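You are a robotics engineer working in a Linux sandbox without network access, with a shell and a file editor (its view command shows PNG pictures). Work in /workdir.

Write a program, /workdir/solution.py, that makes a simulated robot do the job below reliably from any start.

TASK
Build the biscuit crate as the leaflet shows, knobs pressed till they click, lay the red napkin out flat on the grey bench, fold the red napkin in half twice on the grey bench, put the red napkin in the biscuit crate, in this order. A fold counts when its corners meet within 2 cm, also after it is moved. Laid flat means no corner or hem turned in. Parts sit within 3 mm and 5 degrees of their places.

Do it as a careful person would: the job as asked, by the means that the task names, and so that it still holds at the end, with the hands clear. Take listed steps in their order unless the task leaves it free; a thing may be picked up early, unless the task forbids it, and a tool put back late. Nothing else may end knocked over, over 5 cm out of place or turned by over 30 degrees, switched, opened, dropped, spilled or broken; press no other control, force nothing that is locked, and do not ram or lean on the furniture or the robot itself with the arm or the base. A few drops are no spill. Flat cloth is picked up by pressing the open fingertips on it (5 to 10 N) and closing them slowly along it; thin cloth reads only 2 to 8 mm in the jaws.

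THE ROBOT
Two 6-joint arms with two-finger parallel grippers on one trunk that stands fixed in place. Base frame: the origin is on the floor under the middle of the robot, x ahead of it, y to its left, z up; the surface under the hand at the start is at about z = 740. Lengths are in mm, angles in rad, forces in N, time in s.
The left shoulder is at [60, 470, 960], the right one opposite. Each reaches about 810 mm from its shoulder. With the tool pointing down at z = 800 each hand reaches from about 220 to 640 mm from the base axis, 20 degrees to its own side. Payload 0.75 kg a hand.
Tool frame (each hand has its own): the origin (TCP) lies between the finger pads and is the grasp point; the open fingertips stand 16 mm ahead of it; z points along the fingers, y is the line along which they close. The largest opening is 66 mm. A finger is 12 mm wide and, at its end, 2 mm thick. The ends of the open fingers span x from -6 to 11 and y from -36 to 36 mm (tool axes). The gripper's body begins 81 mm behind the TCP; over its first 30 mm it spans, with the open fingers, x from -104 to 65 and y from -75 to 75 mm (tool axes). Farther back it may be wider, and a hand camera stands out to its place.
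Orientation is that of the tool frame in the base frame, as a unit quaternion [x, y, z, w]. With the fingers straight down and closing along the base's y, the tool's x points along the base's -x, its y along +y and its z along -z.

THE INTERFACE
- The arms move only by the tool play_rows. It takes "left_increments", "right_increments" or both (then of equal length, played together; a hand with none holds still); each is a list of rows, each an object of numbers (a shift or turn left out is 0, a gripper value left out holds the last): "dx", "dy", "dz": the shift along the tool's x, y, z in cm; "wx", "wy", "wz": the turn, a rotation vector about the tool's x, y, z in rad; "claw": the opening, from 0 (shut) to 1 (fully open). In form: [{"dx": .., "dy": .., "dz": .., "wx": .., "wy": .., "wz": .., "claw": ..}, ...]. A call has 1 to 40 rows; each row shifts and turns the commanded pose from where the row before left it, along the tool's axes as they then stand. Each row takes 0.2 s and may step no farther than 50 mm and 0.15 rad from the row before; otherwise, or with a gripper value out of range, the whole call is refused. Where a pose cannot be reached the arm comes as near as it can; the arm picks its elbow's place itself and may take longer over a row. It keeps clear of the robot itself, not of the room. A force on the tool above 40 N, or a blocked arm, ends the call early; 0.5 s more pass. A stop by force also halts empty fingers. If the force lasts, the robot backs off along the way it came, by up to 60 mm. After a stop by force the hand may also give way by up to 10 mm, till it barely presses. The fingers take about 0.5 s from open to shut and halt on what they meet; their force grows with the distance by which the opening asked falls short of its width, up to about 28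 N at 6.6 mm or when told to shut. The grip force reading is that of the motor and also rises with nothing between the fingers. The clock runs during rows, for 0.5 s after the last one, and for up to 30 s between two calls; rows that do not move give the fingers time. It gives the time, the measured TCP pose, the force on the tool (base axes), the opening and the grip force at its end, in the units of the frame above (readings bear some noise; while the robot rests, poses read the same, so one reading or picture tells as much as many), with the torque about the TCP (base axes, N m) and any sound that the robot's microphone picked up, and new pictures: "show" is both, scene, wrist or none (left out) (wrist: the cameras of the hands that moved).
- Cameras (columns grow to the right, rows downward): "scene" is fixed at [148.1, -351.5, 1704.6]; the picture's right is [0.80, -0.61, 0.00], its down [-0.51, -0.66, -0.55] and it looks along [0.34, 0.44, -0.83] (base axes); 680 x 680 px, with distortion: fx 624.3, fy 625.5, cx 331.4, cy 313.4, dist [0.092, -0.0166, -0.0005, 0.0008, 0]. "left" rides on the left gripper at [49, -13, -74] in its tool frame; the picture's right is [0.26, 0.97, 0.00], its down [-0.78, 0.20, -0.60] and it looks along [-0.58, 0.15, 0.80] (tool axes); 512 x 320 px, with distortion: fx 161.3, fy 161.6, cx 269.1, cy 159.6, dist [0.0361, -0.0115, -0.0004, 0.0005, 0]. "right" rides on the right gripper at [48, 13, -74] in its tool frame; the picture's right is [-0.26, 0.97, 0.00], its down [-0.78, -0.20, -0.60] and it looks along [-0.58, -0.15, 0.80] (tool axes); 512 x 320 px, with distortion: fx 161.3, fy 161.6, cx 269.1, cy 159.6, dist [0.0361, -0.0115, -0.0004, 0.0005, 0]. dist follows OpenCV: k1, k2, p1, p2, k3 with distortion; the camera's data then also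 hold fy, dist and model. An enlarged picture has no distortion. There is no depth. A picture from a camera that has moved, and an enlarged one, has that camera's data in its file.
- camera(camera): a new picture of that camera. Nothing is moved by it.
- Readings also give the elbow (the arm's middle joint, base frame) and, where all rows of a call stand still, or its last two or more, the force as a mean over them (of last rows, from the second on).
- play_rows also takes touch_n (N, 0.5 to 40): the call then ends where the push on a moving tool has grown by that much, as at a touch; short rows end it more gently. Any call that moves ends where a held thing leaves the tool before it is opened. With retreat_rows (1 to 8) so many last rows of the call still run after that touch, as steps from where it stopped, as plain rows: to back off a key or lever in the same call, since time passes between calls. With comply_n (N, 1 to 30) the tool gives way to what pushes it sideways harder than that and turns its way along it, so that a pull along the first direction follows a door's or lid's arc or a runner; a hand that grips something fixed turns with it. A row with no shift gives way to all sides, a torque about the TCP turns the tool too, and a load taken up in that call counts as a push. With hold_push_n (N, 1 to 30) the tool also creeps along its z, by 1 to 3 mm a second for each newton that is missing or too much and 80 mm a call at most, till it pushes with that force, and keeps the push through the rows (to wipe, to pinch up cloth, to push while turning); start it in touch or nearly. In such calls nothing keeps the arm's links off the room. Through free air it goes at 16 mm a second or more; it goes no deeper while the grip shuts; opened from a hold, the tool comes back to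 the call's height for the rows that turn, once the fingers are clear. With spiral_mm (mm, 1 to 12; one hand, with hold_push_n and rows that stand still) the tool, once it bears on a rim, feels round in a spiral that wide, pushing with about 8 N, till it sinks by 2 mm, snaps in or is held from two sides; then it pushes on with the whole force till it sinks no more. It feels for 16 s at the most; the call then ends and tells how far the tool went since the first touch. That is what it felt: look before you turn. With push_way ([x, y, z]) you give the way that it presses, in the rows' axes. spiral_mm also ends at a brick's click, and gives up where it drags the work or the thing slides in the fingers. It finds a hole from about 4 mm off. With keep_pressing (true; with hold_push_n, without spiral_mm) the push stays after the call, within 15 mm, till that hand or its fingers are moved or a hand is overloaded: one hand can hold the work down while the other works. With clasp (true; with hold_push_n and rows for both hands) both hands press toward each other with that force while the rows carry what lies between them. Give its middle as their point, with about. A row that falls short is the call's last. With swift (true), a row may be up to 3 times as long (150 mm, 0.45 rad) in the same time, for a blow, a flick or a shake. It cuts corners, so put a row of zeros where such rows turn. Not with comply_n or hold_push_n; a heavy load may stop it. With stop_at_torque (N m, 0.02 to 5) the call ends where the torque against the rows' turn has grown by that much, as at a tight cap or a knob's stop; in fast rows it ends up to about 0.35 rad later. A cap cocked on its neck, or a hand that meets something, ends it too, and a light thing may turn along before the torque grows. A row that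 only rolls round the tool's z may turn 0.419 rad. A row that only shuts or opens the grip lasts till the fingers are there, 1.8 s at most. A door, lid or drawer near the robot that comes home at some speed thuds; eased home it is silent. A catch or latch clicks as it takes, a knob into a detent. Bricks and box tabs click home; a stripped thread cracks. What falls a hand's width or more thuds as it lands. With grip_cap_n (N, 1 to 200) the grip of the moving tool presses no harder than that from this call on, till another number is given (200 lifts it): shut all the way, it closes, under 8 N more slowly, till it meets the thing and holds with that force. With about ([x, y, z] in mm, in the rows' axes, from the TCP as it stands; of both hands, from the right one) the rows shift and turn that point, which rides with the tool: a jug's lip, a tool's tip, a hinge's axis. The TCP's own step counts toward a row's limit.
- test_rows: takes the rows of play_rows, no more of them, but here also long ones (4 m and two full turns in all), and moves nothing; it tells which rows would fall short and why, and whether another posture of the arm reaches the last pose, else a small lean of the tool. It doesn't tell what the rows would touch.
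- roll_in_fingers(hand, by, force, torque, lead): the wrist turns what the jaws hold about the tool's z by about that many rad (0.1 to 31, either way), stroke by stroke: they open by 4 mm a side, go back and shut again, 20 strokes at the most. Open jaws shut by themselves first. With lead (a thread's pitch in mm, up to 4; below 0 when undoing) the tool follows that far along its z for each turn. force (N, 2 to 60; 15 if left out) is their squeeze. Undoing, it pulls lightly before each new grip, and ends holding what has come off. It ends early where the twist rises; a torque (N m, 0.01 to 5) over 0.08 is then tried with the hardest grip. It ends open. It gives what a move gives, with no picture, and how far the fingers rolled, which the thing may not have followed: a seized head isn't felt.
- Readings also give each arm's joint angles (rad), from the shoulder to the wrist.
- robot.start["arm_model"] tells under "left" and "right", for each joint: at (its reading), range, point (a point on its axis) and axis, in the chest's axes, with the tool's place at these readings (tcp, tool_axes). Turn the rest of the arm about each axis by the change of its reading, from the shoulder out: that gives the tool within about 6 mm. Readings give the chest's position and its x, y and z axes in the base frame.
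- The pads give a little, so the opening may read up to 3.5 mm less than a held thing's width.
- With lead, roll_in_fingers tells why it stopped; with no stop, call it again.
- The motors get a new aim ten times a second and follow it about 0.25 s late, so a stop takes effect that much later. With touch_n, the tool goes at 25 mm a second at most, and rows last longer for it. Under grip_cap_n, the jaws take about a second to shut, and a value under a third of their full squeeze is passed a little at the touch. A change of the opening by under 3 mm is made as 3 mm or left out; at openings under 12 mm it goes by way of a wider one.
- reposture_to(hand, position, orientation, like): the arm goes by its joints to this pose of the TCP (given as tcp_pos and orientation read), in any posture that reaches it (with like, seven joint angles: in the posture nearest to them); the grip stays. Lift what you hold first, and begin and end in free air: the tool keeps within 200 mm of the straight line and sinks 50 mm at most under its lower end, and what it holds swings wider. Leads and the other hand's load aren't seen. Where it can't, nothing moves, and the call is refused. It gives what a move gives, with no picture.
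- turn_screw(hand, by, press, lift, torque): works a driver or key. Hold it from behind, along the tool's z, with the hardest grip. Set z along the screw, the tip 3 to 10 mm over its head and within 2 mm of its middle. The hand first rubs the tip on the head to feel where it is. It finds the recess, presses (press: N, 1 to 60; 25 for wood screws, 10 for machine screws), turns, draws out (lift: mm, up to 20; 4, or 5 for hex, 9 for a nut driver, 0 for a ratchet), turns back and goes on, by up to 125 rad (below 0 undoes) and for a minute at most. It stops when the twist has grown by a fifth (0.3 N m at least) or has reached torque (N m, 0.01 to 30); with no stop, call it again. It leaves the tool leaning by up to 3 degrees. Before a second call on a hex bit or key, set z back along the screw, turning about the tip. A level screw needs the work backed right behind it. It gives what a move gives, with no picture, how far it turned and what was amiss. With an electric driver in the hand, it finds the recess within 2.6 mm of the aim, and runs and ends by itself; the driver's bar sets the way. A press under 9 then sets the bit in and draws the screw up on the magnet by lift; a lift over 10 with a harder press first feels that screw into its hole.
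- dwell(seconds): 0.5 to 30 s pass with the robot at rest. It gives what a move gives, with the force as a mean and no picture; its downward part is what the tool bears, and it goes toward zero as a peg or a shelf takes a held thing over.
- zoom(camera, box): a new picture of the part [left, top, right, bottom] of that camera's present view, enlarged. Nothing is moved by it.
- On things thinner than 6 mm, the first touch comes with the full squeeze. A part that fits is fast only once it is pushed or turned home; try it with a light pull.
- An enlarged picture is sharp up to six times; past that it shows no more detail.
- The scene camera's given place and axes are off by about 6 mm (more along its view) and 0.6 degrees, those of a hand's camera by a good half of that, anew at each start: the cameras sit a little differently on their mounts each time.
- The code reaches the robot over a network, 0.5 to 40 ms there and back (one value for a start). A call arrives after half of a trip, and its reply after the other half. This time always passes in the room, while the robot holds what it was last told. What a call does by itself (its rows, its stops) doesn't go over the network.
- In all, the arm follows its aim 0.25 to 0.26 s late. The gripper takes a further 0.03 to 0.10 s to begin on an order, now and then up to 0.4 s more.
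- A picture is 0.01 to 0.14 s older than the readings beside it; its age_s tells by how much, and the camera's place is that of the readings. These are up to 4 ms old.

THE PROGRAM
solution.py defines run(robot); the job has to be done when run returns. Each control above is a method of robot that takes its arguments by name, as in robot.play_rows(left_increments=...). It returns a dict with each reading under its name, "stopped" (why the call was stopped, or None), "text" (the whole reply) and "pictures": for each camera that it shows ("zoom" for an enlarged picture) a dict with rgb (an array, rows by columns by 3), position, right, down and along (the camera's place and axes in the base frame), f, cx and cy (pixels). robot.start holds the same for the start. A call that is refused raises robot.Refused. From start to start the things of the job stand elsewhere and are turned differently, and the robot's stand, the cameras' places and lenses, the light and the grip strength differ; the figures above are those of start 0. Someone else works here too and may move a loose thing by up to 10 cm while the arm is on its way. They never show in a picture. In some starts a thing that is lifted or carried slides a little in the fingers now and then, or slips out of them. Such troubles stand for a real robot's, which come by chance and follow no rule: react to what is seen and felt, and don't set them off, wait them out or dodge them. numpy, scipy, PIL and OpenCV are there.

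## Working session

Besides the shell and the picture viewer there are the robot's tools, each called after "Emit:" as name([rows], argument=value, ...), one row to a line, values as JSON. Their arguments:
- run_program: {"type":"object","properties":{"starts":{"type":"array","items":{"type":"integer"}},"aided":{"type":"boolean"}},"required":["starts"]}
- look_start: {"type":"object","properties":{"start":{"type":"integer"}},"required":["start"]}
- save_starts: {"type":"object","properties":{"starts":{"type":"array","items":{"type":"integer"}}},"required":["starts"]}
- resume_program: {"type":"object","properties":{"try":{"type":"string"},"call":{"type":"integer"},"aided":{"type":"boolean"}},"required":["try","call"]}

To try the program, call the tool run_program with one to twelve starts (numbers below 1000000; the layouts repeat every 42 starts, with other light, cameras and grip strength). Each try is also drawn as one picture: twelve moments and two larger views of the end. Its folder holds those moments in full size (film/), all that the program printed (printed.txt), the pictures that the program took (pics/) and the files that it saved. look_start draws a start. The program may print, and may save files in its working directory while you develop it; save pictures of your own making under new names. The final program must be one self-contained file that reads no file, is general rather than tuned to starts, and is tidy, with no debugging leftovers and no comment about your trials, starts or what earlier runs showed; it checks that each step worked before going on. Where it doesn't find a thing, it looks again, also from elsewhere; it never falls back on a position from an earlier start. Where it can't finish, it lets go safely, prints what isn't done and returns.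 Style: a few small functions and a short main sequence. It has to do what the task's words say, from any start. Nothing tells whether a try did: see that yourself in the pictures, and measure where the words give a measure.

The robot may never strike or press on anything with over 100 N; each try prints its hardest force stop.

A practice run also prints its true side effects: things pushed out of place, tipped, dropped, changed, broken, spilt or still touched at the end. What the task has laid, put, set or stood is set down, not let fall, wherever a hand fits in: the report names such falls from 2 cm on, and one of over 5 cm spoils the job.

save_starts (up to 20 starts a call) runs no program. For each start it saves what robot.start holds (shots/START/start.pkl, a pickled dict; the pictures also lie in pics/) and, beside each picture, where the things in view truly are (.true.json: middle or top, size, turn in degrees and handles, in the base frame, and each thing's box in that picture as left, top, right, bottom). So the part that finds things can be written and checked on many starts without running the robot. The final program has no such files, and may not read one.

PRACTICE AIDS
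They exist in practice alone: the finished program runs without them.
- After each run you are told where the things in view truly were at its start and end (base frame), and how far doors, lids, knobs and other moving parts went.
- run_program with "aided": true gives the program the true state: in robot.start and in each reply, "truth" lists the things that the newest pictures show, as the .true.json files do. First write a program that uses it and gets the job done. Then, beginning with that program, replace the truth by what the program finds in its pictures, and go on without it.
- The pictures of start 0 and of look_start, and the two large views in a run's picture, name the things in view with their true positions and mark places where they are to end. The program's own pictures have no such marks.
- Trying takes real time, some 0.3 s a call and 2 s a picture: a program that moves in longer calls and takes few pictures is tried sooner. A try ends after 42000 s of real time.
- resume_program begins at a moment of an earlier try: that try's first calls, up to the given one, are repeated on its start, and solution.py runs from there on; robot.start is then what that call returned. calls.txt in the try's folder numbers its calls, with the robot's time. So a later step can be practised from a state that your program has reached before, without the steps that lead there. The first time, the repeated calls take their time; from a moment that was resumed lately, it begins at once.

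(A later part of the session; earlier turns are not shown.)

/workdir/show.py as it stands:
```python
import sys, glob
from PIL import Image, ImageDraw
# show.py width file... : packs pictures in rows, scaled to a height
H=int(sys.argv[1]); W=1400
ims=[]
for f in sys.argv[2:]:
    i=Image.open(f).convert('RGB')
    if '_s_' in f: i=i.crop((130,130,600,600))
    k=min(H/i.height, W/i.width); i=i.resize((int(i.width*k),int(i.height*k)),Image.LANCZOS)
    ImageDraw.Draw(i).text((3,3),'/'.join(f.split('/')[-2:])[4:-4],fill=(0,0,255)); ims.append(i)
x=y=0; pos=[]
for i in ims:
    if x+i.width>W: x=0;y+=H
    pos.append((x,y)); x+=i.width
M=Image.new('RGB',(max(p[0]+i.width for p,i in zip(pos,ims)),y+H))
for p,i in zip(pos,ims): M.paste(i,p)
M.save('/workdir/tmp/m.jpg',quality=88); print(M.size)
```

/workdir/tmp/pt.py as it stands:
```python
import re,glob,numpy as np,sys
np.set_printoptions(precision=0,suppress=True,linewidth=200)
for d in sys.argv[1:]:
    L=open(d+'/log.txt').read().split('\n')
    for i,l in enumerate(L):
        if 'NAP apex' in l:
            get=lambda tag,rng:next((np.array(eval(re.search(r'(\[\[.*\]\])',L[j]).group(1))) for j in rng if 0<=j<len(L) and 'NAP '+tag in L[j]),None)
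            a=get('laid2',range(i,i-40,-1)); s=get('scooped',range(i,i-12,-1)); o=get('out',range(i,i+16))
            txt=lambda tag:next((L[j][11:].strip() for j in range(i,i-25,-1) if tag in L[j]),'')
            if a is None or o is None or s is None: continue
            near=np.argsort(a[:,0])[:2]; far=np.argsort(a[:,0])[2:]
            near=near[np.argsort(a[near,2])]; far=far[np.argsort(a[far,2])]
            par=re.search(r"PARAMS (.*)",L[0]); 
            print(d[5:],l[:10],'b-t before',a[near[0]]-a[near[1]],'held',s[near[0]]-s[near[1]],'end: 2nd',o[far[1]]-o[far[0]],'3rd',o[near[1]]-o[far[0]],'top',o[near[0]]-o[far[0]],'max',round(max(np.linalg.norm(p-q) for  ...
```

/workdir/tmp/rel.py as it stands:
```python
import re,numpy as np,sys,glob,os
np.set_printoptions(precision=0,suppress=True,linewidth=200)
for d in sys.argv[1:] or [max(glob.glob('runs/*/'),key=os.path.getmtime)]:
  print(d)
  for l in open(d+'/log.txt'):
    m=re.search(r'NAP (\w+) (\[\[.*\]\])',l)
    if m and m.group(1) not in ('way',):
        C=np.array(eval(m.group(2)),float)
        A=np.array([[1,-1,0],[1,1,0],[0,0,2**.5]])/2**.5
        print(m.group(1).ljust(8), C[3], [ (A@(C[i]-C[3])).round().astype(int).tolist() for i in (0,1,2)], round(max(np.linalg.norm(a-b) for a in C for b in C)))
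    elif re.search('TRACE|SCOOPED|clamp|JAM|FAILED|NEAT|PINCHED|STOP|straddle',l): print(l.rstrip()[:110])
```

Emit:
resume_program(try="135_start13", call=777, aided=true)

```text
start 13: the program ran to its end; ended at 1082 s after 42 calls; force stops 1, the hardest at 50 N; side effects: none; picture: runs/137_start13/film.png
truly, at the start (base frame, mm): crate base middle [464.0, 87.0, 779.0], turned -101.0 degrees; green fir side middle [499.0, 437.0, 773.0], turned 0.0 degrees; red star side middle [499.0, 402.0, 773.0], turned 0.0 degrees; cream arched side middle [499.0, 367.0, 784.0], turned 0.0 degrees; green fir side middle [500.0, 332.0, 773.0], turned 0.0 degrees; handle rail middle [499.0, 518.0, 781.0], turned 0.0 degrees; handle rail middle [499.0, 475.0, 781.0], turned 0.0 degrees; red corner knob middle [296.0, 506.0, 751.0], turned -63.0 degrees; red corner knob middle [282.0, 429.0, 751.0], turned -5.0 degrees; red corner knob middle [377.0, 285.0, 751.0], turned -68.0 degrees; red corner knob middle [286.0, 331.0, 751.0], turned 159.0 degrees; red napkin middle [483.0, -229.0, 757.0], its own corners [[441.0, -255.0, 740.0], [388.0, -229.0, 757.0], [434.0, -199.0, 771.0], [572.0, -304.0, 741.0]], 25% lying open; grey bench top [645.0, 30.0, 740.0], turned 90.0 degrees; biscuit crate top [464.0, 87.0, 749.0], turned -101.0 degrees; crate parts board middle [474.0, 422.0, 750.0], turned -90.0 degrees
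truly, at the end (base frame, mm): crate base middle [370.0, -406.0, 779.0], turned -93.0 degrees; red star side middle [255.0, -401.0, 775.0], turned -93.0 degrees; cream arched side middle [485.0, -410.0, 786.0], turned 87.0 degrees; green fir side middle [375.0, -291.0, 775.0], turned -3.0 degrees; handle rail middle [375.0, -291.0, 822.0], turned -3.0 degrees; red corner knob middle [490.0, -296.0, 823.0], turned 63.0 degrees; red corner knob middle [260.0, -286.0, 823.0], turned 121.0 degrees; red napkin middle [537.0, -22.0, 743.0], its own corners [[593.0, -115.0, 751.0], [599.0, -114.0, 741.0], [600.0, -115.0, 743.0], [600.0, -118.0, 746.0]], 27% lying open; grey bench top [645.0, 30.0, 740.0], turned 90.0 degrees; biscuit crate leaflet middle [795.0, 30.0, 873.0], turned -90.0 degrees; crate parts board middle [474.0, 422.0, 750.0], turned -90.0 degrees
```

```bash
cd /workdir; cat runs/137_start13/log.txt; python3 tmp/pt.py runs/137_start13; ls runs/137_start13; python3 show.py 330 runs/137_start13/p*.jpg
```

```text
   0 #0 PARAMS {'from': '135_start13/once758.pkl', 'call': 777, 'do': 'd_g.py', 'oracle': 70, 'depth': 48, 'peek': True, 'up': [[-275, 45], [-230, 85], [-168, 105]], 'way': [[-110, 75], [-68, 35], [-50, 20]], 'roll': [34, 44], 'look': True}
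1036 #778    TRUTH red star side [ 255. -401.  775.]
1036 #778    TRUTH green fir side [ 364. -521.  775.]
1036 #778    TRUTH green fir side [ 375. -291.  775.]
1036 #778    TRUTH cream arched side [ 485. -410.  786.]
1036 #778    TRUTH crate base [ 370. -406.  779.]
1036 #778    TRUTH crate parts board [474. 422. 750.]
1037 #782    NAP laid2 [[273, -83, 741], [609, -111, 741], [611, -111, 744], [277, -82, 745]] 0.51 748.00
1037 #782       gaps laid2 [337, 339, 6, 4, 333, 335]
1037 #782 NEAT 2 [ 3.6  4.6 11.8 13.8] squares 33 regular 33 [4.  4.8 4.8 4.8 6.2 6.4]
1037 #782 plan [305.6  64.  743.5  -0.3   0.   85.4]
1037 #782 plan [296.2 -50.7 743.5   0.3  -0.  -94.6]
1044 #786 plan [306.1  64.  743.5  -0.3   0.   85.4]
1044 #787 plan [297.7 -50.8 743.5   0.3  -0.  -94.6]
1058 #794   straddle [1.  0.5 0.1 1.3] [1.6 1.1 0.1 1.9]
1058 #794 TRACE open 65.70 outer [263.1 -46.3 741.8] inner [330.5 -52.4 743.6] [ 0.  3. 17.]
1058 #795    NAP open [[274, -83, 741], [609, -111, 741], [611, -111, 744], [278, -82, 748]] 0.51 749.00
1062 #796    STOP play_rows stopped in row 15 (right hand): the force on the tool passed its limit at 50 N (the readings are from after the stop); the commanded pose is now the m
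1062 #796 TRACE w7 11.90 outer [303.7 -52.1 741.9] inner [317.4 -53.3 744. ] [-4. -6.  1.]
1062 #797    NAP w7 [[297, -81, 743], [599, -107, 741], [600, -107, 744], [295, -77, 760]] 0.46 762.00
1062 #798     w r p [307.7 -60.5 757.1] err [0. 0. 0.] [0. 0. 0.] F [-4.4 -5.7  1.2] w 11.90
1063 #799   clamp [(4.6, 15.6), (11.9, 28.4)]
1063 #799   JAM right 11.90
1065 #801 TRACE shut 11.90 outer [306.1 -52.3 742.7] inner [319.8 -53.6 744.8] [-0. -3.  0.]
1065 #802    NAP shut [[299, -81, 747], [599, -107, 741], [601, -107, 744], [297, -77, 764]] 0.46 764.00
1066 #804    NAP scooped [[296, -82, 762], [599, -107, 741], [601, -107, 744], [293, -80, 780]] 0.46 780.00
1066 #804       gaps scooped [305, 307, 18, 4, 310, 311]
1066 #805     up l p [320.7  71.  775.9] err [-1.9  2.1 -4.1] [ 0.5  0.5 -0.1] F [ 2.8 -5.8 -5.5] w 5.30
1066 #806     up r p [306.7 -62.6 775.1] err [-1.  -2.1 -6. ] [-0.5  0.4 -0. ] F [ 3.2  6.6 -7.3] w 13.20
1071 #808    NAP apex [[439, -91, 840], [599, -107, 741], [601, -107, 744], [437, -93, 857]] 0.31 857.00
1071 #808       gaps apex [189, 189, 17, 4, 200, 200]
1075 #810    NAP down [[562, -99, 753], [600, -108, 741], [601, -108, 744], [549, -105, 766]] 0.26 770.00
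1075 #810       gaps down [41, 41, 19, 3, 57, 57]
1075 #811     down l p [570.3  56.3 763.1] err [-2.   1.8 -8.7] [0.6 0.8 0. ] F [-11.7   8.    5.4] w 5.30
1075 #812     down r p [563.3 -84.9 768.2] err [-2.2 -1.2 -4.7] [-0.3  0.3  0.1] F [2.  2.5 3.3] w 13.20
1078 #815    NAP out [[593, -115, 751], [599, -114, 741], [600, -115, 743], [600, -118, 746]] 0.27 760.00
1078 #815       gaps out [12, 11, 9, 2, 6, 4]
1078 #815 CHECKPOINT twice
137_start13 1071 #808  b-t before [-4 -1 -4] held [  3  -2 -18] end: 2nd [ 1 -1  2] 3rd [ 1 -4  5] top [-6 -1 10] max 12 |  [1.  0.5 0.1 1.3] [1.6 1.1 0.1 1.9] clamp [(4.6, 15.6), (11.9, 28.4)] {    'depth': 48, 'peek': True, 'up': [[-275, 45], [-230, 85], [-168, 105]], 'way': [[-110, 75], [-68, 35], [-50, 20]], 'roll': [34, 44], 'look': True}
calls.txt
film
film.png
log.txt
p0798_wr.jpg
p0805_upl.jpg
p0806_upr.jpg
p0811_downl.jpg
p0812_downr.jpg
p0819_side.jpg
pics
printed.txt
solution.py
twice815.pkl
v0781_look.jpg
v0781_look.pkl
v0786_look.jpg
v0786_look.pkl
v0787_look.jpg
v0787_look.pkl
v0818_look.jpg
v0818_look.pkl
(1056, 990)
```

View /workdir/tmp/m.jpg

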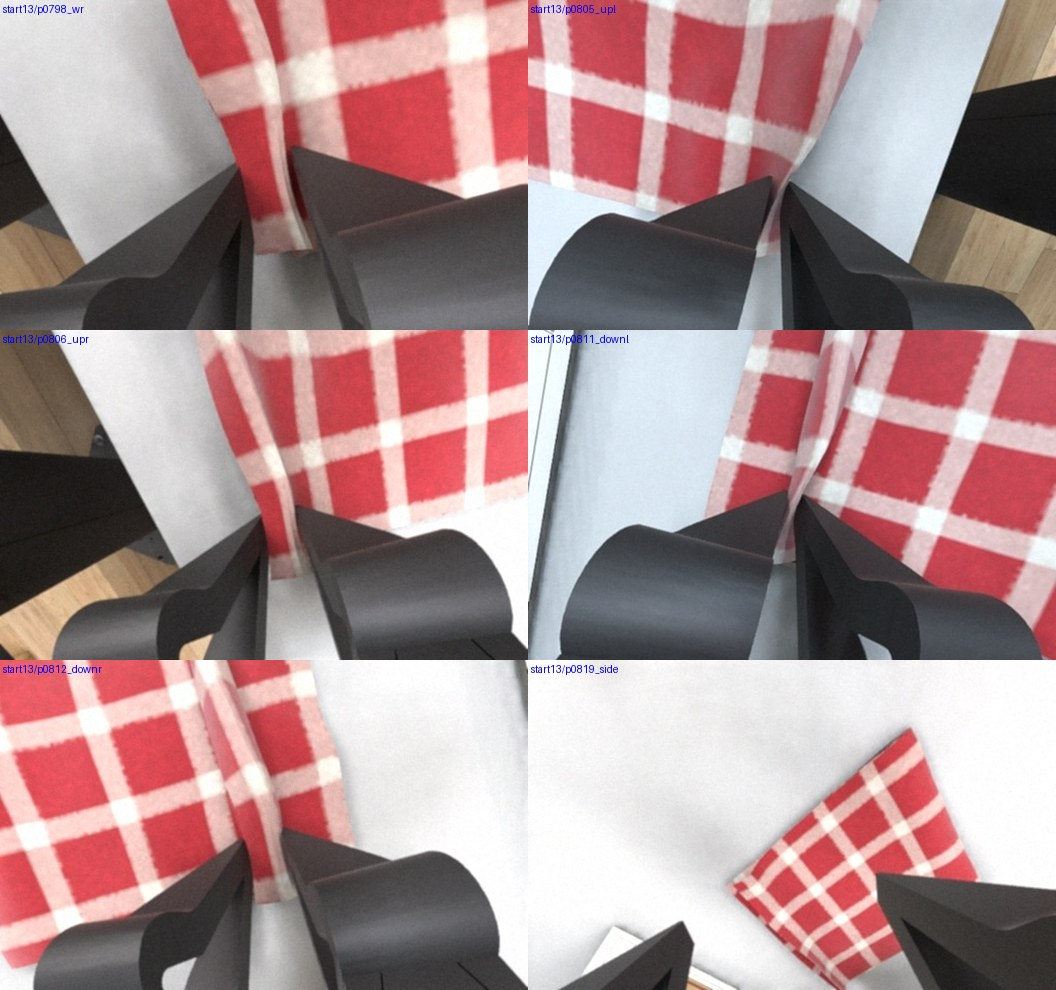

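```bash
cd /workdir; for n in 125 126 127 128 129 130 131 132 133 134; do d=$(ls -d runs/${n}_*); head -1 $d/log.txt | cut -c1-220; python3 tmp/rel.py $d | cut -c1-130; done; cat exp/d_k.py
```

```text
   0 #0 PARAMS {'from': '124_start13/slid824.pkl', 'call': 824, 'do': 'd_in.py', 'oracle': 70, 'm': 3, 'pin': 10, 'route': [[130, 240], [50, 195], [10, 160], [-20, 130], [-48, 100], [-80, 35], [-96, 13]]}
runs/125_start13
laid4    [ 528. -170.  741.] [[2, -1, 1], [4, 5, 0], [-5, 5, 6]] 10
1103 #829 NEAT 4 [-0.3  2.7  6.2  7.2] squares 16 regular 16 [3.1 3.5 3.6 4.1 4.8 7.7]
1120 #838   straddle [-0.3  1.5  0.   2.3]
1125 #841   clamp [(3.6, 4.2)]
1127 #842   SCOOPED 44 [3.6] [3.3] [3.8]
scooped  [ 528. -162.  741.] [[2, -2, 1], [3, 4, 0], [-3, 4, 6]] 9
hang     [ 486. -112.  837.] [[20, 4, -1], [21, 17, 11], [42, 8, 21]] 48
1137 #847    STOP play_rows stopped in row 11 (right hand): the held thing left the tool; the commanded pose i
hang     [ 529. -282.  797.] [[-7, 17, -3], [-20, 28, 7], [-10, 45, 16]] 49
1143 #852 TRACE [217.  -2. 251.] [[191, -22, 49], [208, -14, 46], [218, -1, 56], [236, -10, 65]]
1146 #855 TRACE [132.  -1. 238.] [[163, -18, 42], [174, -10, 41], [172, 4, 49], [179, 3, 57]]
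1149 #858 TRACE [ 52.   0. 196.] [[172, -17, 57], [186, -14, 65], [185, -2, 75], [184, -1, 79]]
1151 #861 TRACE [ 11.   1. 158.] [[29, -23, 3], [43, -10, 3], [38, 8, 3], [38, 8, 6]]
1153 #864 TRACE [-18.  -1. 129.] [[28, -24, 3], [43, -10, 3], [38, 8, 3], [37, 9, 4]]
1155 #867 TRACE [-46.  -1. 100.] [[28, -24, 3], [43, -10, 3], [38, 8, 3], [37, 7, 4]]
1158 #870 TRACE [-78.  -0.  35.] [[28, -24, 3], [43, -10, 3], [38, 8, 3], [36, 8, 7]]
1160 #873 TRACE [-92.  -3.  14.] [[28, -23, 3], [40, -8, 3], [35, 9, 3], [34, 9, 7]]
in       [ 410. -394.  751.] [[-15, 13, 0], [-32, 9, 0], [-32, 8, 4]] 33
1168 #880 NEAT 4 [-6.3 -6.1 -2.4  3.6] squares 10 regular 7 [ 4.8  5.2  5.6 12.5 14.5 15.4]
   0 #0 PARAMS {'from': '124_start13/slid824.pkl', 'call': 824, 'do': 'd_in.py', 'oracle': 70, 'm': 3, 'pin': 10, 'route': [[130, 240], [60, 190], [25, 130], [5, 90], [-20, 60], [-55, 35], [-88, 14]]}
runs/126_start13
laid4    [ 528. -170.  741.] [[2, -1, 1], [4, 5, 0], [-5, 5, 6]] 10
1103 #829 NEAT 4 [-0.3  2.7  6.2  7.2] squares 16 regular 16 [3.1 3.5 3.6 4.1 4.8 7.7]
1120 #838   straddle [-0.4  1.3  0.1  2.3]
1125 #841   clamp [(4.0, 5.1)]
1127 #842   SCOOPED 44 [4.0] [3.6] [4.7]
scooped  [ 532. -158.  741.] [[3, -1, 1], [3, 6, 0], [-4, 5, 6]] 10
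hang     [ 456. -110.  834.] [[17, 10, -2], [17, 10, 4], [37, 7, 12]] 39
hang     [ 524. -300.  802.] [[-16, 25, -5], [-13, 29, 1], [-14, 54, 12]] 57
1141 #851 TRACE [216.  -3. 255.] [[175, -31, 54], [200, -15, 49], [204, -17, 55], [228, -15, 66]]
1144 #854 TRACE [129.   2. 242.] [[164, -20, 52], [178, -3, 47], [177, 1, 51], [183, -9, 62]]
1147 #857 TRACE [ 59.  -0. 192.] [[177, -19, 56], [193, -3, 53], [190, 3, 55], [191, -6, 63]]
1150 #860 TRACE [ 24.   1. 132.] [[178, -23, 67], [195, -9, 67], [192, -3, 68], [191, -11, 77]]
1152 #863 TRACE [ 4.  0. 92.] [[130, -23, 3], [137, -6, 16], [138, 1, 15], [135, 4, 14]]
1154 #866 TRACE [-21.  -1.  63.] [[129, -24, 3], [137, -7, 14], [138, 1, 14], [135, 2, 13]]
1156 #869 TRACE [-54.  -2.  38.] [[116, -22, 3], [124, -4, 4], [124, 2, 4], [118, 0, 9]]
1158 #872 TRACE [-87.  -2.  16.] [[91, -18, 3], [97, 0, 4], [96, 6, 4], [90, 3, 9]]
in       [ 453. -348.  751.] [[-18, 7, 1], [-24, 7, 0], [-21, 0, 6]] 25
1166 #879 NEAT 4 [20.3 23.3 23.8 47.1] squares 16 regular 16 [2.2 2.6 2.6 2.7 3.7 4.1]
   0 #0 PARAMS {'from': '101_start13/once725.pkl', 'do': 'd_f2.py', 'oracle': 70, 'm': 0, 'route': [[130, 240], [60, 190], [25, 130], [5, 90], [-20, 60], [-55, 35], [-88, 14]]}
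runs/127_start13
laid2    [493. 155. 741.] [[-1, 4, 1], [228, -237, 13], [238, -240, 0]] 341
 949 #729 NEAT 2 [ 1.  4. 15. 16.] squares 32 regular 32 [3.2 3.5 3.6 4.3 4.7 7.5]
laid2    [284.  61. 741.] [[-4, -3, 1], [237, 223, 13], [240, 233, 0]] 340
 977 #743 NEAT 2 [ 0.2  6.2  9.2 12.1] squares 32 regular 32 [3.6 3.6 3.6 3.7 4.2 4.3]
 998 #755   straddle [0.9 1.  0.1 1.6] [1.7 0.9 0.4 2.1]
1002 #756    STOP play_rows stopped in row 10 (left hand): the held thing left the tool; the commanded pose is
1004 #760   clamp [(3.6, 7.5), (2.6, 30.4)]
1006 #761    STOP play_rows stopped in row 3 (right hand): the held thing left the tool; the commanded pose is
1007 #762   SCOOPED 30.00 [3.6, 2.6] [2.0, 2.3] [29.5, 30.4]
scooped  [301.  49. 774.] [[6, -6, 1], [209, 204, -20], [214, 214, -33]] 304
apex     [447.  45. 863.] [[6, -6, 2], [103, 103, -109], [107, 113, -122]] 200
down     [578.  44. 763.] [[5, -5, 4], [18, 12, -11], [21, 21, -22]] 40
out      [601.  57. 754.] [[19, 8, -13], [8, -5, -12], [12, -2, -13]] 24
laid4    [601.  57. 754.] [[19, 8, -13], [8, -5, -12], [12, -2, -13]] 24
1025 #780 NEAT 4 [ 9.8 10.6 14.3 15.7] squares 18 regular 14 [ 7.8  8.7  9.4 10.2 11.5 16.1]
1042 #789   straddle [ 0.6  1.5 -0.1  2.3]
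1045 #790    STOP play_rows stopped in row 13 (right hand): the force on the tool passed its limit at 57 N (th
1047 #792   clamp [(3.3, 1.4)]
1049 #793   SCOOPED 44 [3.3] [3.0] [1.1]
scooped  [591.  50. 753.] [[18, 6, -12], [6, -5, -11], [10, -1, -12]] 22
hang     [518. -11. 808.] [[15, 5, -12], [-11, -16, -8], [1, -24, -15]] 33
1062 #804    STOP reposture_to stopped (right hand): the arm was blocked; the commanded pose is now the measur
hang     [ 514. -238.  798.] [[8, -4, -12], [-21, -16, -4], [-11, -34, -9]] 37
1068 #807 TRACE [224.  -3. 233.] [[209, 22, 50], [205, 14, 38], [192, 43, 46], [175, 32, 41]]
1071 #810 TRACE [130.  -3. 228.] [[153, 34, 50], [154, 23, 37], [131, 53, 42], [127, 45, 35]]
1074 #813 TRACE [ 58.  -2. 182.] [[169, 32, 48], [177, 17, 42], [156, 46, 33], [153, 41, 25]]
1077 #816 TRACE [ 21.  -2. 125.] [[171, 27, 58], [175, 12, 54], [163, 44, 43], [162, 44, 36]]
1079 #819 TRACE [-0. -4. 85.] [[112, 5, 45], [110, -10, 42], [109, 13, 32], [118, 24, 40]]
1080 #822 TRACE [-27.  -3.  57.] [[111, 31, 35], [119, 13, 25], [103, 38, 37], [100, 42, 37]]
1082 #825 TRACE [-62.  -4.  32.] [[99, 31, 14], [108, 17, 3], [93, 48, 24], [92, 51, 22]]
1085 #828 TRACE [-95.  -4.  12.] [[72, 26, 14], [77, 13, 3], [69, 50, 9], [63, 51, 3]]
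in       [ 408. -330.  761.] [[13, 4, -10], [-25, -2, -5], [-26, -8, -10]] 41
1092 #835 NEAT 4 [ 9.1 16.5 27.7 31.6] squares 19 regular 18 [ 6.1  6.1  6.9  7.3  8.8 10.1]
   0 #0 PARAMS {'from': '124_start13/slid824.pkl', 'call': 824, 'do': 'd_w.py', 'oracle': 45, 'tests': [{'s': 22, 'inner': 1, 'pitch': 0.5}, {}]}
runs/128_start13
laid4    [ 528. -170.  741.] [[2, -1, 1], [4, 5, 0], [-5, 5, 6]] 10
1103 #829 NEAT 4 [-0.3  2.7  6.2  7.2] squares 16 regular 16 [3.1 3.5 3.6 4.1 4.8 7.7]
1116 #839    STOP play_rows stopped in row 1 (right hand): the held thing left the tool; the commanded pose is
1119 #842    STOP play_rows stopped in row 1 (right hand): the held thing left the tool; the commanded pose is
1127 #851    STOP play_rows stopped in row 1 (right hand): the held thing left the tool; the commanded pose is
1128 #852   clamp [(4.3, 0.0)]
shut     [ 520. -162.  741.] [[0, 0, 11], [-7, -1, 1], [-6, 1, 25]] 26
1130 #854 SCOOPED 4.30 0.20
scooped  [ 520. -162.  764.] [[-3, 0, 13], [-6, -1, -1], [-13, -4, 27]] 30
hang     [384. -38. 764.] [[39, -1, -21], [62, -11, -19], [69, -10, -17]] 72
laid     [384. -38. 764.] [[39, -1, -21], [62, -11, -19], [69, -10, -17]] 72
out      [384. -38. 764.] [[39, -1, -21], [62, -11, -19], [69, -10, -17]] 72
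laid4    [384. -38. 764.] [[39, -1, -21], [62, -11, -19], [69, -10, -17]] 72
1168 #880 NEAT 4 [-94.2 -80.7  11.8  51.7] squares 8 regular 4 [ 3.3  3.4  9.4 10.  14.  15.6]
1168 #880 FAILED the napkin is not neatly folded
   0 #0 PARAMS {'from': '124_start13/slid824.pkl', 'call': 824, 'do': 'd_w.py', 'oracle': 45, 'tests': [{'s': 29, 'inner': 1, 'pitch': 0.5}, {}]}
runs/129_start13
laid4    [ 528. -170.  741.] [[2, -1, 1], [4, 5, 0], [-5, 5, 6]] 10
1103 #829 NEAT 4 [-0.3  2.7  6.2  7.2] squares 16 regular 16 [3.1 3.5 3.6 4.1 4.8 7.7]
1131 #849   clamp [(5.9, 12.0)]
shut     [ 528. -165.  740.] [[4, 1, 11], [8, -4, 16], [3, -8, 28]] 29
1133 #851 SCOOPED 5.30 16.40
scooped  [ 525. -165.  761.] [[6, 1, 12], [8, -3, 15], [2, -6, 30]] 31
hang     [ 433. -103. 1001.] [[11, 1, 7], [16, -3, 8], [18, -8, 24]] 31
laid     [ 527. -155.  743.] [[6, 1, 12], [10, -4, 15], [5, -8, 30]] 31
out      [ 519. -152.  741.] [[10, 7, 0], [17, 4, 0], [18, -1, 10]] 20
laid4    [ 519. -152.  741.] [[10, 7, 0], [17, 4, 0], [18, -1, 10]] 20
1170 #877 NEAT 4 [-45.4 -24.8 -19.3   1.4] squares 15 regular 12 [ 7.1  7.5  8.6  9.   9.6 20.2]
1193 #897   clamp [(4.6, 18.8)]
shut     [ 513. -149.  754.] [[11, 12, -4], [16, 14, 11], [20, 16, 13]] 28
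1195 #899 SCOOPED 4.60 14.20
scooped  [ 510. -151.  776.] [[11, 13, -3], [16, 16, 8], [21, 15, 12]] 28
hang     [ 418.  -99. 1013.] [[9, 12, -9], [16, 15, -3], [23, 13, -3]] 26
laid     [ 506. -157.  757.] [[11, 12, -4], [16, 15, 6], [21, 14, 8]] 27
out      [ 494. -159.  751.] [[18, 20, 0], [23, 28, 3], [32, 26, 6]] 42
   0 #0 PARAMS {'from': '124_start13/slid824.pkl', 'call': 824, 'do': 'd_e.py', 'oracle': 70, 'pin': 10, 'way': 0, 'mix': [0, 0, 0.5, 0.5], 'toward': [0.5, 0.5, 0, 0], 'depth': 40, 'lift': [[20, 60], [70, 140], [70, 200]
runs/130_start13
laid4    [ 528. -170.  741.] [[2, -1, 1], [4, 5, 0], [-5, 5, 6]] 10
1103 #829 NEAT 4 [-0.3  2.7  6.   7.1] squares 16 regular 16 [3.1 3.5 3.7 4.1 4.8 7.7]
1126 #841   straddle [0.6 1.2 0.1 2.1]
1130 #842    STOP play_rows stopped in row 12 (right hand): the held thing left the tool; the commanded pose i
1131 #843    STOP play_rows stopped in row 1 (right hand): the held thing left the tool; the commanded pose is
1134 #846   clamp [(3.0, 12.6)]
1135 #847   SCOOPED 40 [3.0] [2.6] [30.0]
scooped  [ 529. -166.  741.] [[3, -1, 0], [4, 6, 0], [-2, 4, 5]] 9
hang     [ 494. -126.  817.] [[35, 25, 43], [47, 21, 46], [57, 16, 62]] 85
1152 #855 TRACE [189.  -2. 202.] [[173, 50, 55], [187, 88, 95], [203, 93, 99], [216, 93, 115]]
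1155 #858 TRACE [110.  -0. 189.] [[115, 50, 42], [105, 86, 80], [124, 92, 84], [135, 92, 99]]
1158 #861 TRACE [ 51.   1. 151.] [[125, 49, 42], [111, 87, 60], [113, 88, 59], [121, 89, 76]]
1160 #864 TRACE [  9.   0. 105.] [[65, 52, 3], [38, 90, 3], [40, 90, 4], [53, 89, 18]]
1162 #867 TRACE [-19.  -1.  66.] [[65, 52, 3], [37, 89, 3], [42, 90, 4], [45, 89, 6]]
1164 #870 TRACE [-47.  -0.  37.] [[65, 52, 3], [36, 89, 3], [41, 90, 4], [45, 89, 5]]
1166 #873 TRACE [-68.   1.  17.] [[60, 50, 3], [33, 88, 3], [38, 89, 4], [39, 86, 6]]
in       [ 427. -348.  751.] [[-45, 11, 0], [-41, 16, 0], [-39, 12, 3]] 47
   0 #0 PARAMS {'from': '124_start13/slid824.pkl', 'call': 824, 'do': 'd_k.py', 'oracle': 70, 'pin': 10, 'depth': 50}
runs/131_start13
laid4    [ 528. -170.  741.] [[2, -1, 1], [4, 5, 0], [-5, 5, 6]] 10
1104 #829 NEAT 4 [-0.3  2.7  6.1  7.1] squares 16 regular 16 [3.1 3.5 3.7 4.1 4.8 7.7]
1121 #838   straddle [0.7 0.8 0.5 2. ]
1125 #839    STOP play_rows stopped in row 15 (right hand): the held thing left the tool; the commanded pose i
1126 #842   clamp [(3.3, 26.4)]
1128 #843    STOP play_rows stopped in row 4 (right hand): the held thing left the tool; the commanded pose is
1129 #844   SCOOPED 50 [3.3] [3.0] [26.0]
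scooped  [ 487. -147.  768.] [[1, 4, 12], [0, 6, 3], [0, 8, 22]] 24
hang     [ 390.  -83. 1057.] [[-1, -1, 12], [-1, 4, 5], [-4, 1, 23]] 23
laid     [ 401. -449.  774.] [[0, 4, 12], [0, 6, 3], [-2, 9, 21]] 23
in       [ 427. -470.  754.] [[3, 1, 1], [3, 7, -3], [-2, 4, 15]] 19
   0 #0 PARAMS {'from': '124_start13/slid824.pkl', 'call': 824, 'do': 'd_k.py', 'oracle': 70, 'pin': 10, 'depth': 34, 'high': 18, 'roll': [16, 30]}
runs/132_start13
laid4    [ 528. -170.  741.] [[2, -1, 1], [4, 5, 0], [-5, 5, 6]] 10
1104 #829 NEAT 4 [-0.3  2.7  6.1  7.1] squares 16 regular 16 [3.1 3.5 3.7 4.1 4.8 7.7]
1121 #838   straddle [0.7 1.1 0.4 2.3]
1124 #841   clamp [(8.6, 16.5)]
1124 #841   JAM right 8.60
1128 #844   SCOOPED 34 [8.9] [8.2] [14.6]
scooped  [ 521. -163.  741.] [[2, -1, 5], [-18, 2, 26], [-16, 4, 37]] 41
hang     [ 380. -169.  753.] [[38, 33, -11], [11, 15, 27], [-37, 79, 316]] 339
laid     [ 359. -276.  786.] [[-37, 103, -44], [-6, -20, -18], [171, -82, -9]] 281
in       [ 356. -278.  777.] [[-37, 106, -35], [-7, -18, -8], [161, -82, -20]] 274
   0 #0 PARAMS {'from': '124_start13/slid824.pkl', 'call': 824, 'do': 'd_k.py', 'oracle': 70, 'pin': 10, 'depth': 56, 'pat': 1}
runs/133_start13
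laid4    [ 528. -170.  741.] [[2, -1, 1], [4, 5, 0], [-5, 5, 6]] 10
1103 #829 NEAT 4 [-0.3  2.7  6.2  7.2] squares 16 regular 16 [3.1 3.5 3.6 4.1 4.8 7.7]
1121 #838   straddle [0.8 0.9 0.2 1.7]
1125 #839    STOP play_rows stopped in row 15 (right hand): the held thing left the tool; the commanded pose i
1127 #842   clamp [(3.3, 18.8)]
1128 #843    STOP play_rows stopped in row 4 (right hand): the held thing left the tool; the commanded pose is
1130 #844   SCOOPED 56 [3.3] [3.0] [29.9]
scooped  [ 483. -144.  767.] [[0, 4, 0], [0, 6, 7], [-4, 30, 28]] 41
hang     [ 385.  -80. 1059.] [[-1, 4, 1], [-1, 4, 8], [-10, 21, 34]] 41
laid     [ 397. -444.  774.] [[1, 4, 0], [1, 5, 7], [2, 30, 27]] 41
in       [ 424. -464.  751.] [[8, 4, 0], [4, 7, 0], [11, 15, 14]] 23
x        [ 424. -464.  751.] [[8, 4, 0], [4, 7, 0], [11, 15, 14]] 23
wiped    [ 425. -465.  751.] [[7, 4, 0], [8, 14, 0], [12, 13, 2]] 18
pressed  [ 426. -464.  750.] [[8, 4, 0], [10, 14, 0], [13, 13, 0]] 18
patted   [ 426. -464.  751.] [[8, 4, 0], [9, 15, 0], [13, 13, 4]] 18
patted   [ 428. -464.  751.] [[8, 4, 0], [8, 14, 0], [12, 12, 4]] 17
   7 #3 by joints [-0.6 -0.1  1.9 -1.3 -0.5  0.9] True [-0.6 -0.1  1.9 -1.3 -0.5  0.9]
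runs/134_start2
PEEK[0] = True
arm = R
GRIPS[4] = P.get('grip', 3.0)
F = lambda: cell.base.T @ frame(FLOOR * Z, turn(Z, 135))
route = lambda *stops: {arm: [holding(arm, apply(F(), [along, 0, up]), heading(F()[:, 0])) for along, up in stops]}
corners = laid_corners(cell, 4)
inward = heading(corners[3] - corners[1])
if not (scoop(cell, {arm: (corners[1], inward)}, P['depth'], 4, {arm: 1}, {arm: [0]}) and got_hold(arm)): raise Failed('no hold')
gaps(robot, 'scooped')
now = stance_of(arm)[:3]
glide({arm: [holding(arm, now + along * level(inward) + up * Z, inward) for along, up in ((25, 60), (110, 180), (120, 290))]}, 14)
gaps(robot, 'hang')
k = P['depth'] - 50
glide(route((60, 325), (85, 220 - k)), 14, 3)
glide(route((85, 190 - k), (50, 140), (5, 88), (-36 + k, 46), (-56 + k, P.get('high', 22))), 8, 2)
gaps(robot, 'laid', cam='right')
peek([arm], 'laid', 70)
roll_out([arm], heading(F()[:, 0]) + 180, *P.get('roll', (8, 44)), 180)
look = look_in_crate(cell)
gaps(robot, 'in', 4, 'right')
snap(arm, apply(F(), [-85, 0, 0]), 'c', 45)
if P.get('pat'):
    C = np.array(nap(robot, 'x', 'right')['own_corners'], float)
    tip = apply(inv(F()), C[2]); log('tip', tip)
    at = lambda along, up: holding(arm, apply(F(), [tip[0] + along, tip[1], up]), heading(F()[:, 0]))
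    swing_over(arm, posed(at(40, 3)), BENCH + 180)
    glide({arm: [at(40, 40)]}, 14, 0, 0)
    come_near({arm: at(40, 3)}, 0)
    glide({arm: [at(40, 8), at(4, 7)]}, 4, 1)
    gaps(robot, 'wiped', cam='right')
    touch({arm: at(4, 3)})
    bear([arm], 8)
    gaps(robot, 'pressed', cam='right')
    lift_off([arm], 40)
    gaps(robot, 'patted', cam='right')
    come_near({arm: at(20, 3)}, 0)
    touch({arm: at(20, 3)})
    bear([arm], 12)
    lift_off([arm], 40)
    gaps(robot, 'patted', cam='right')
    back_off([arm], 180)
    look = look_in_crate(cell)
```

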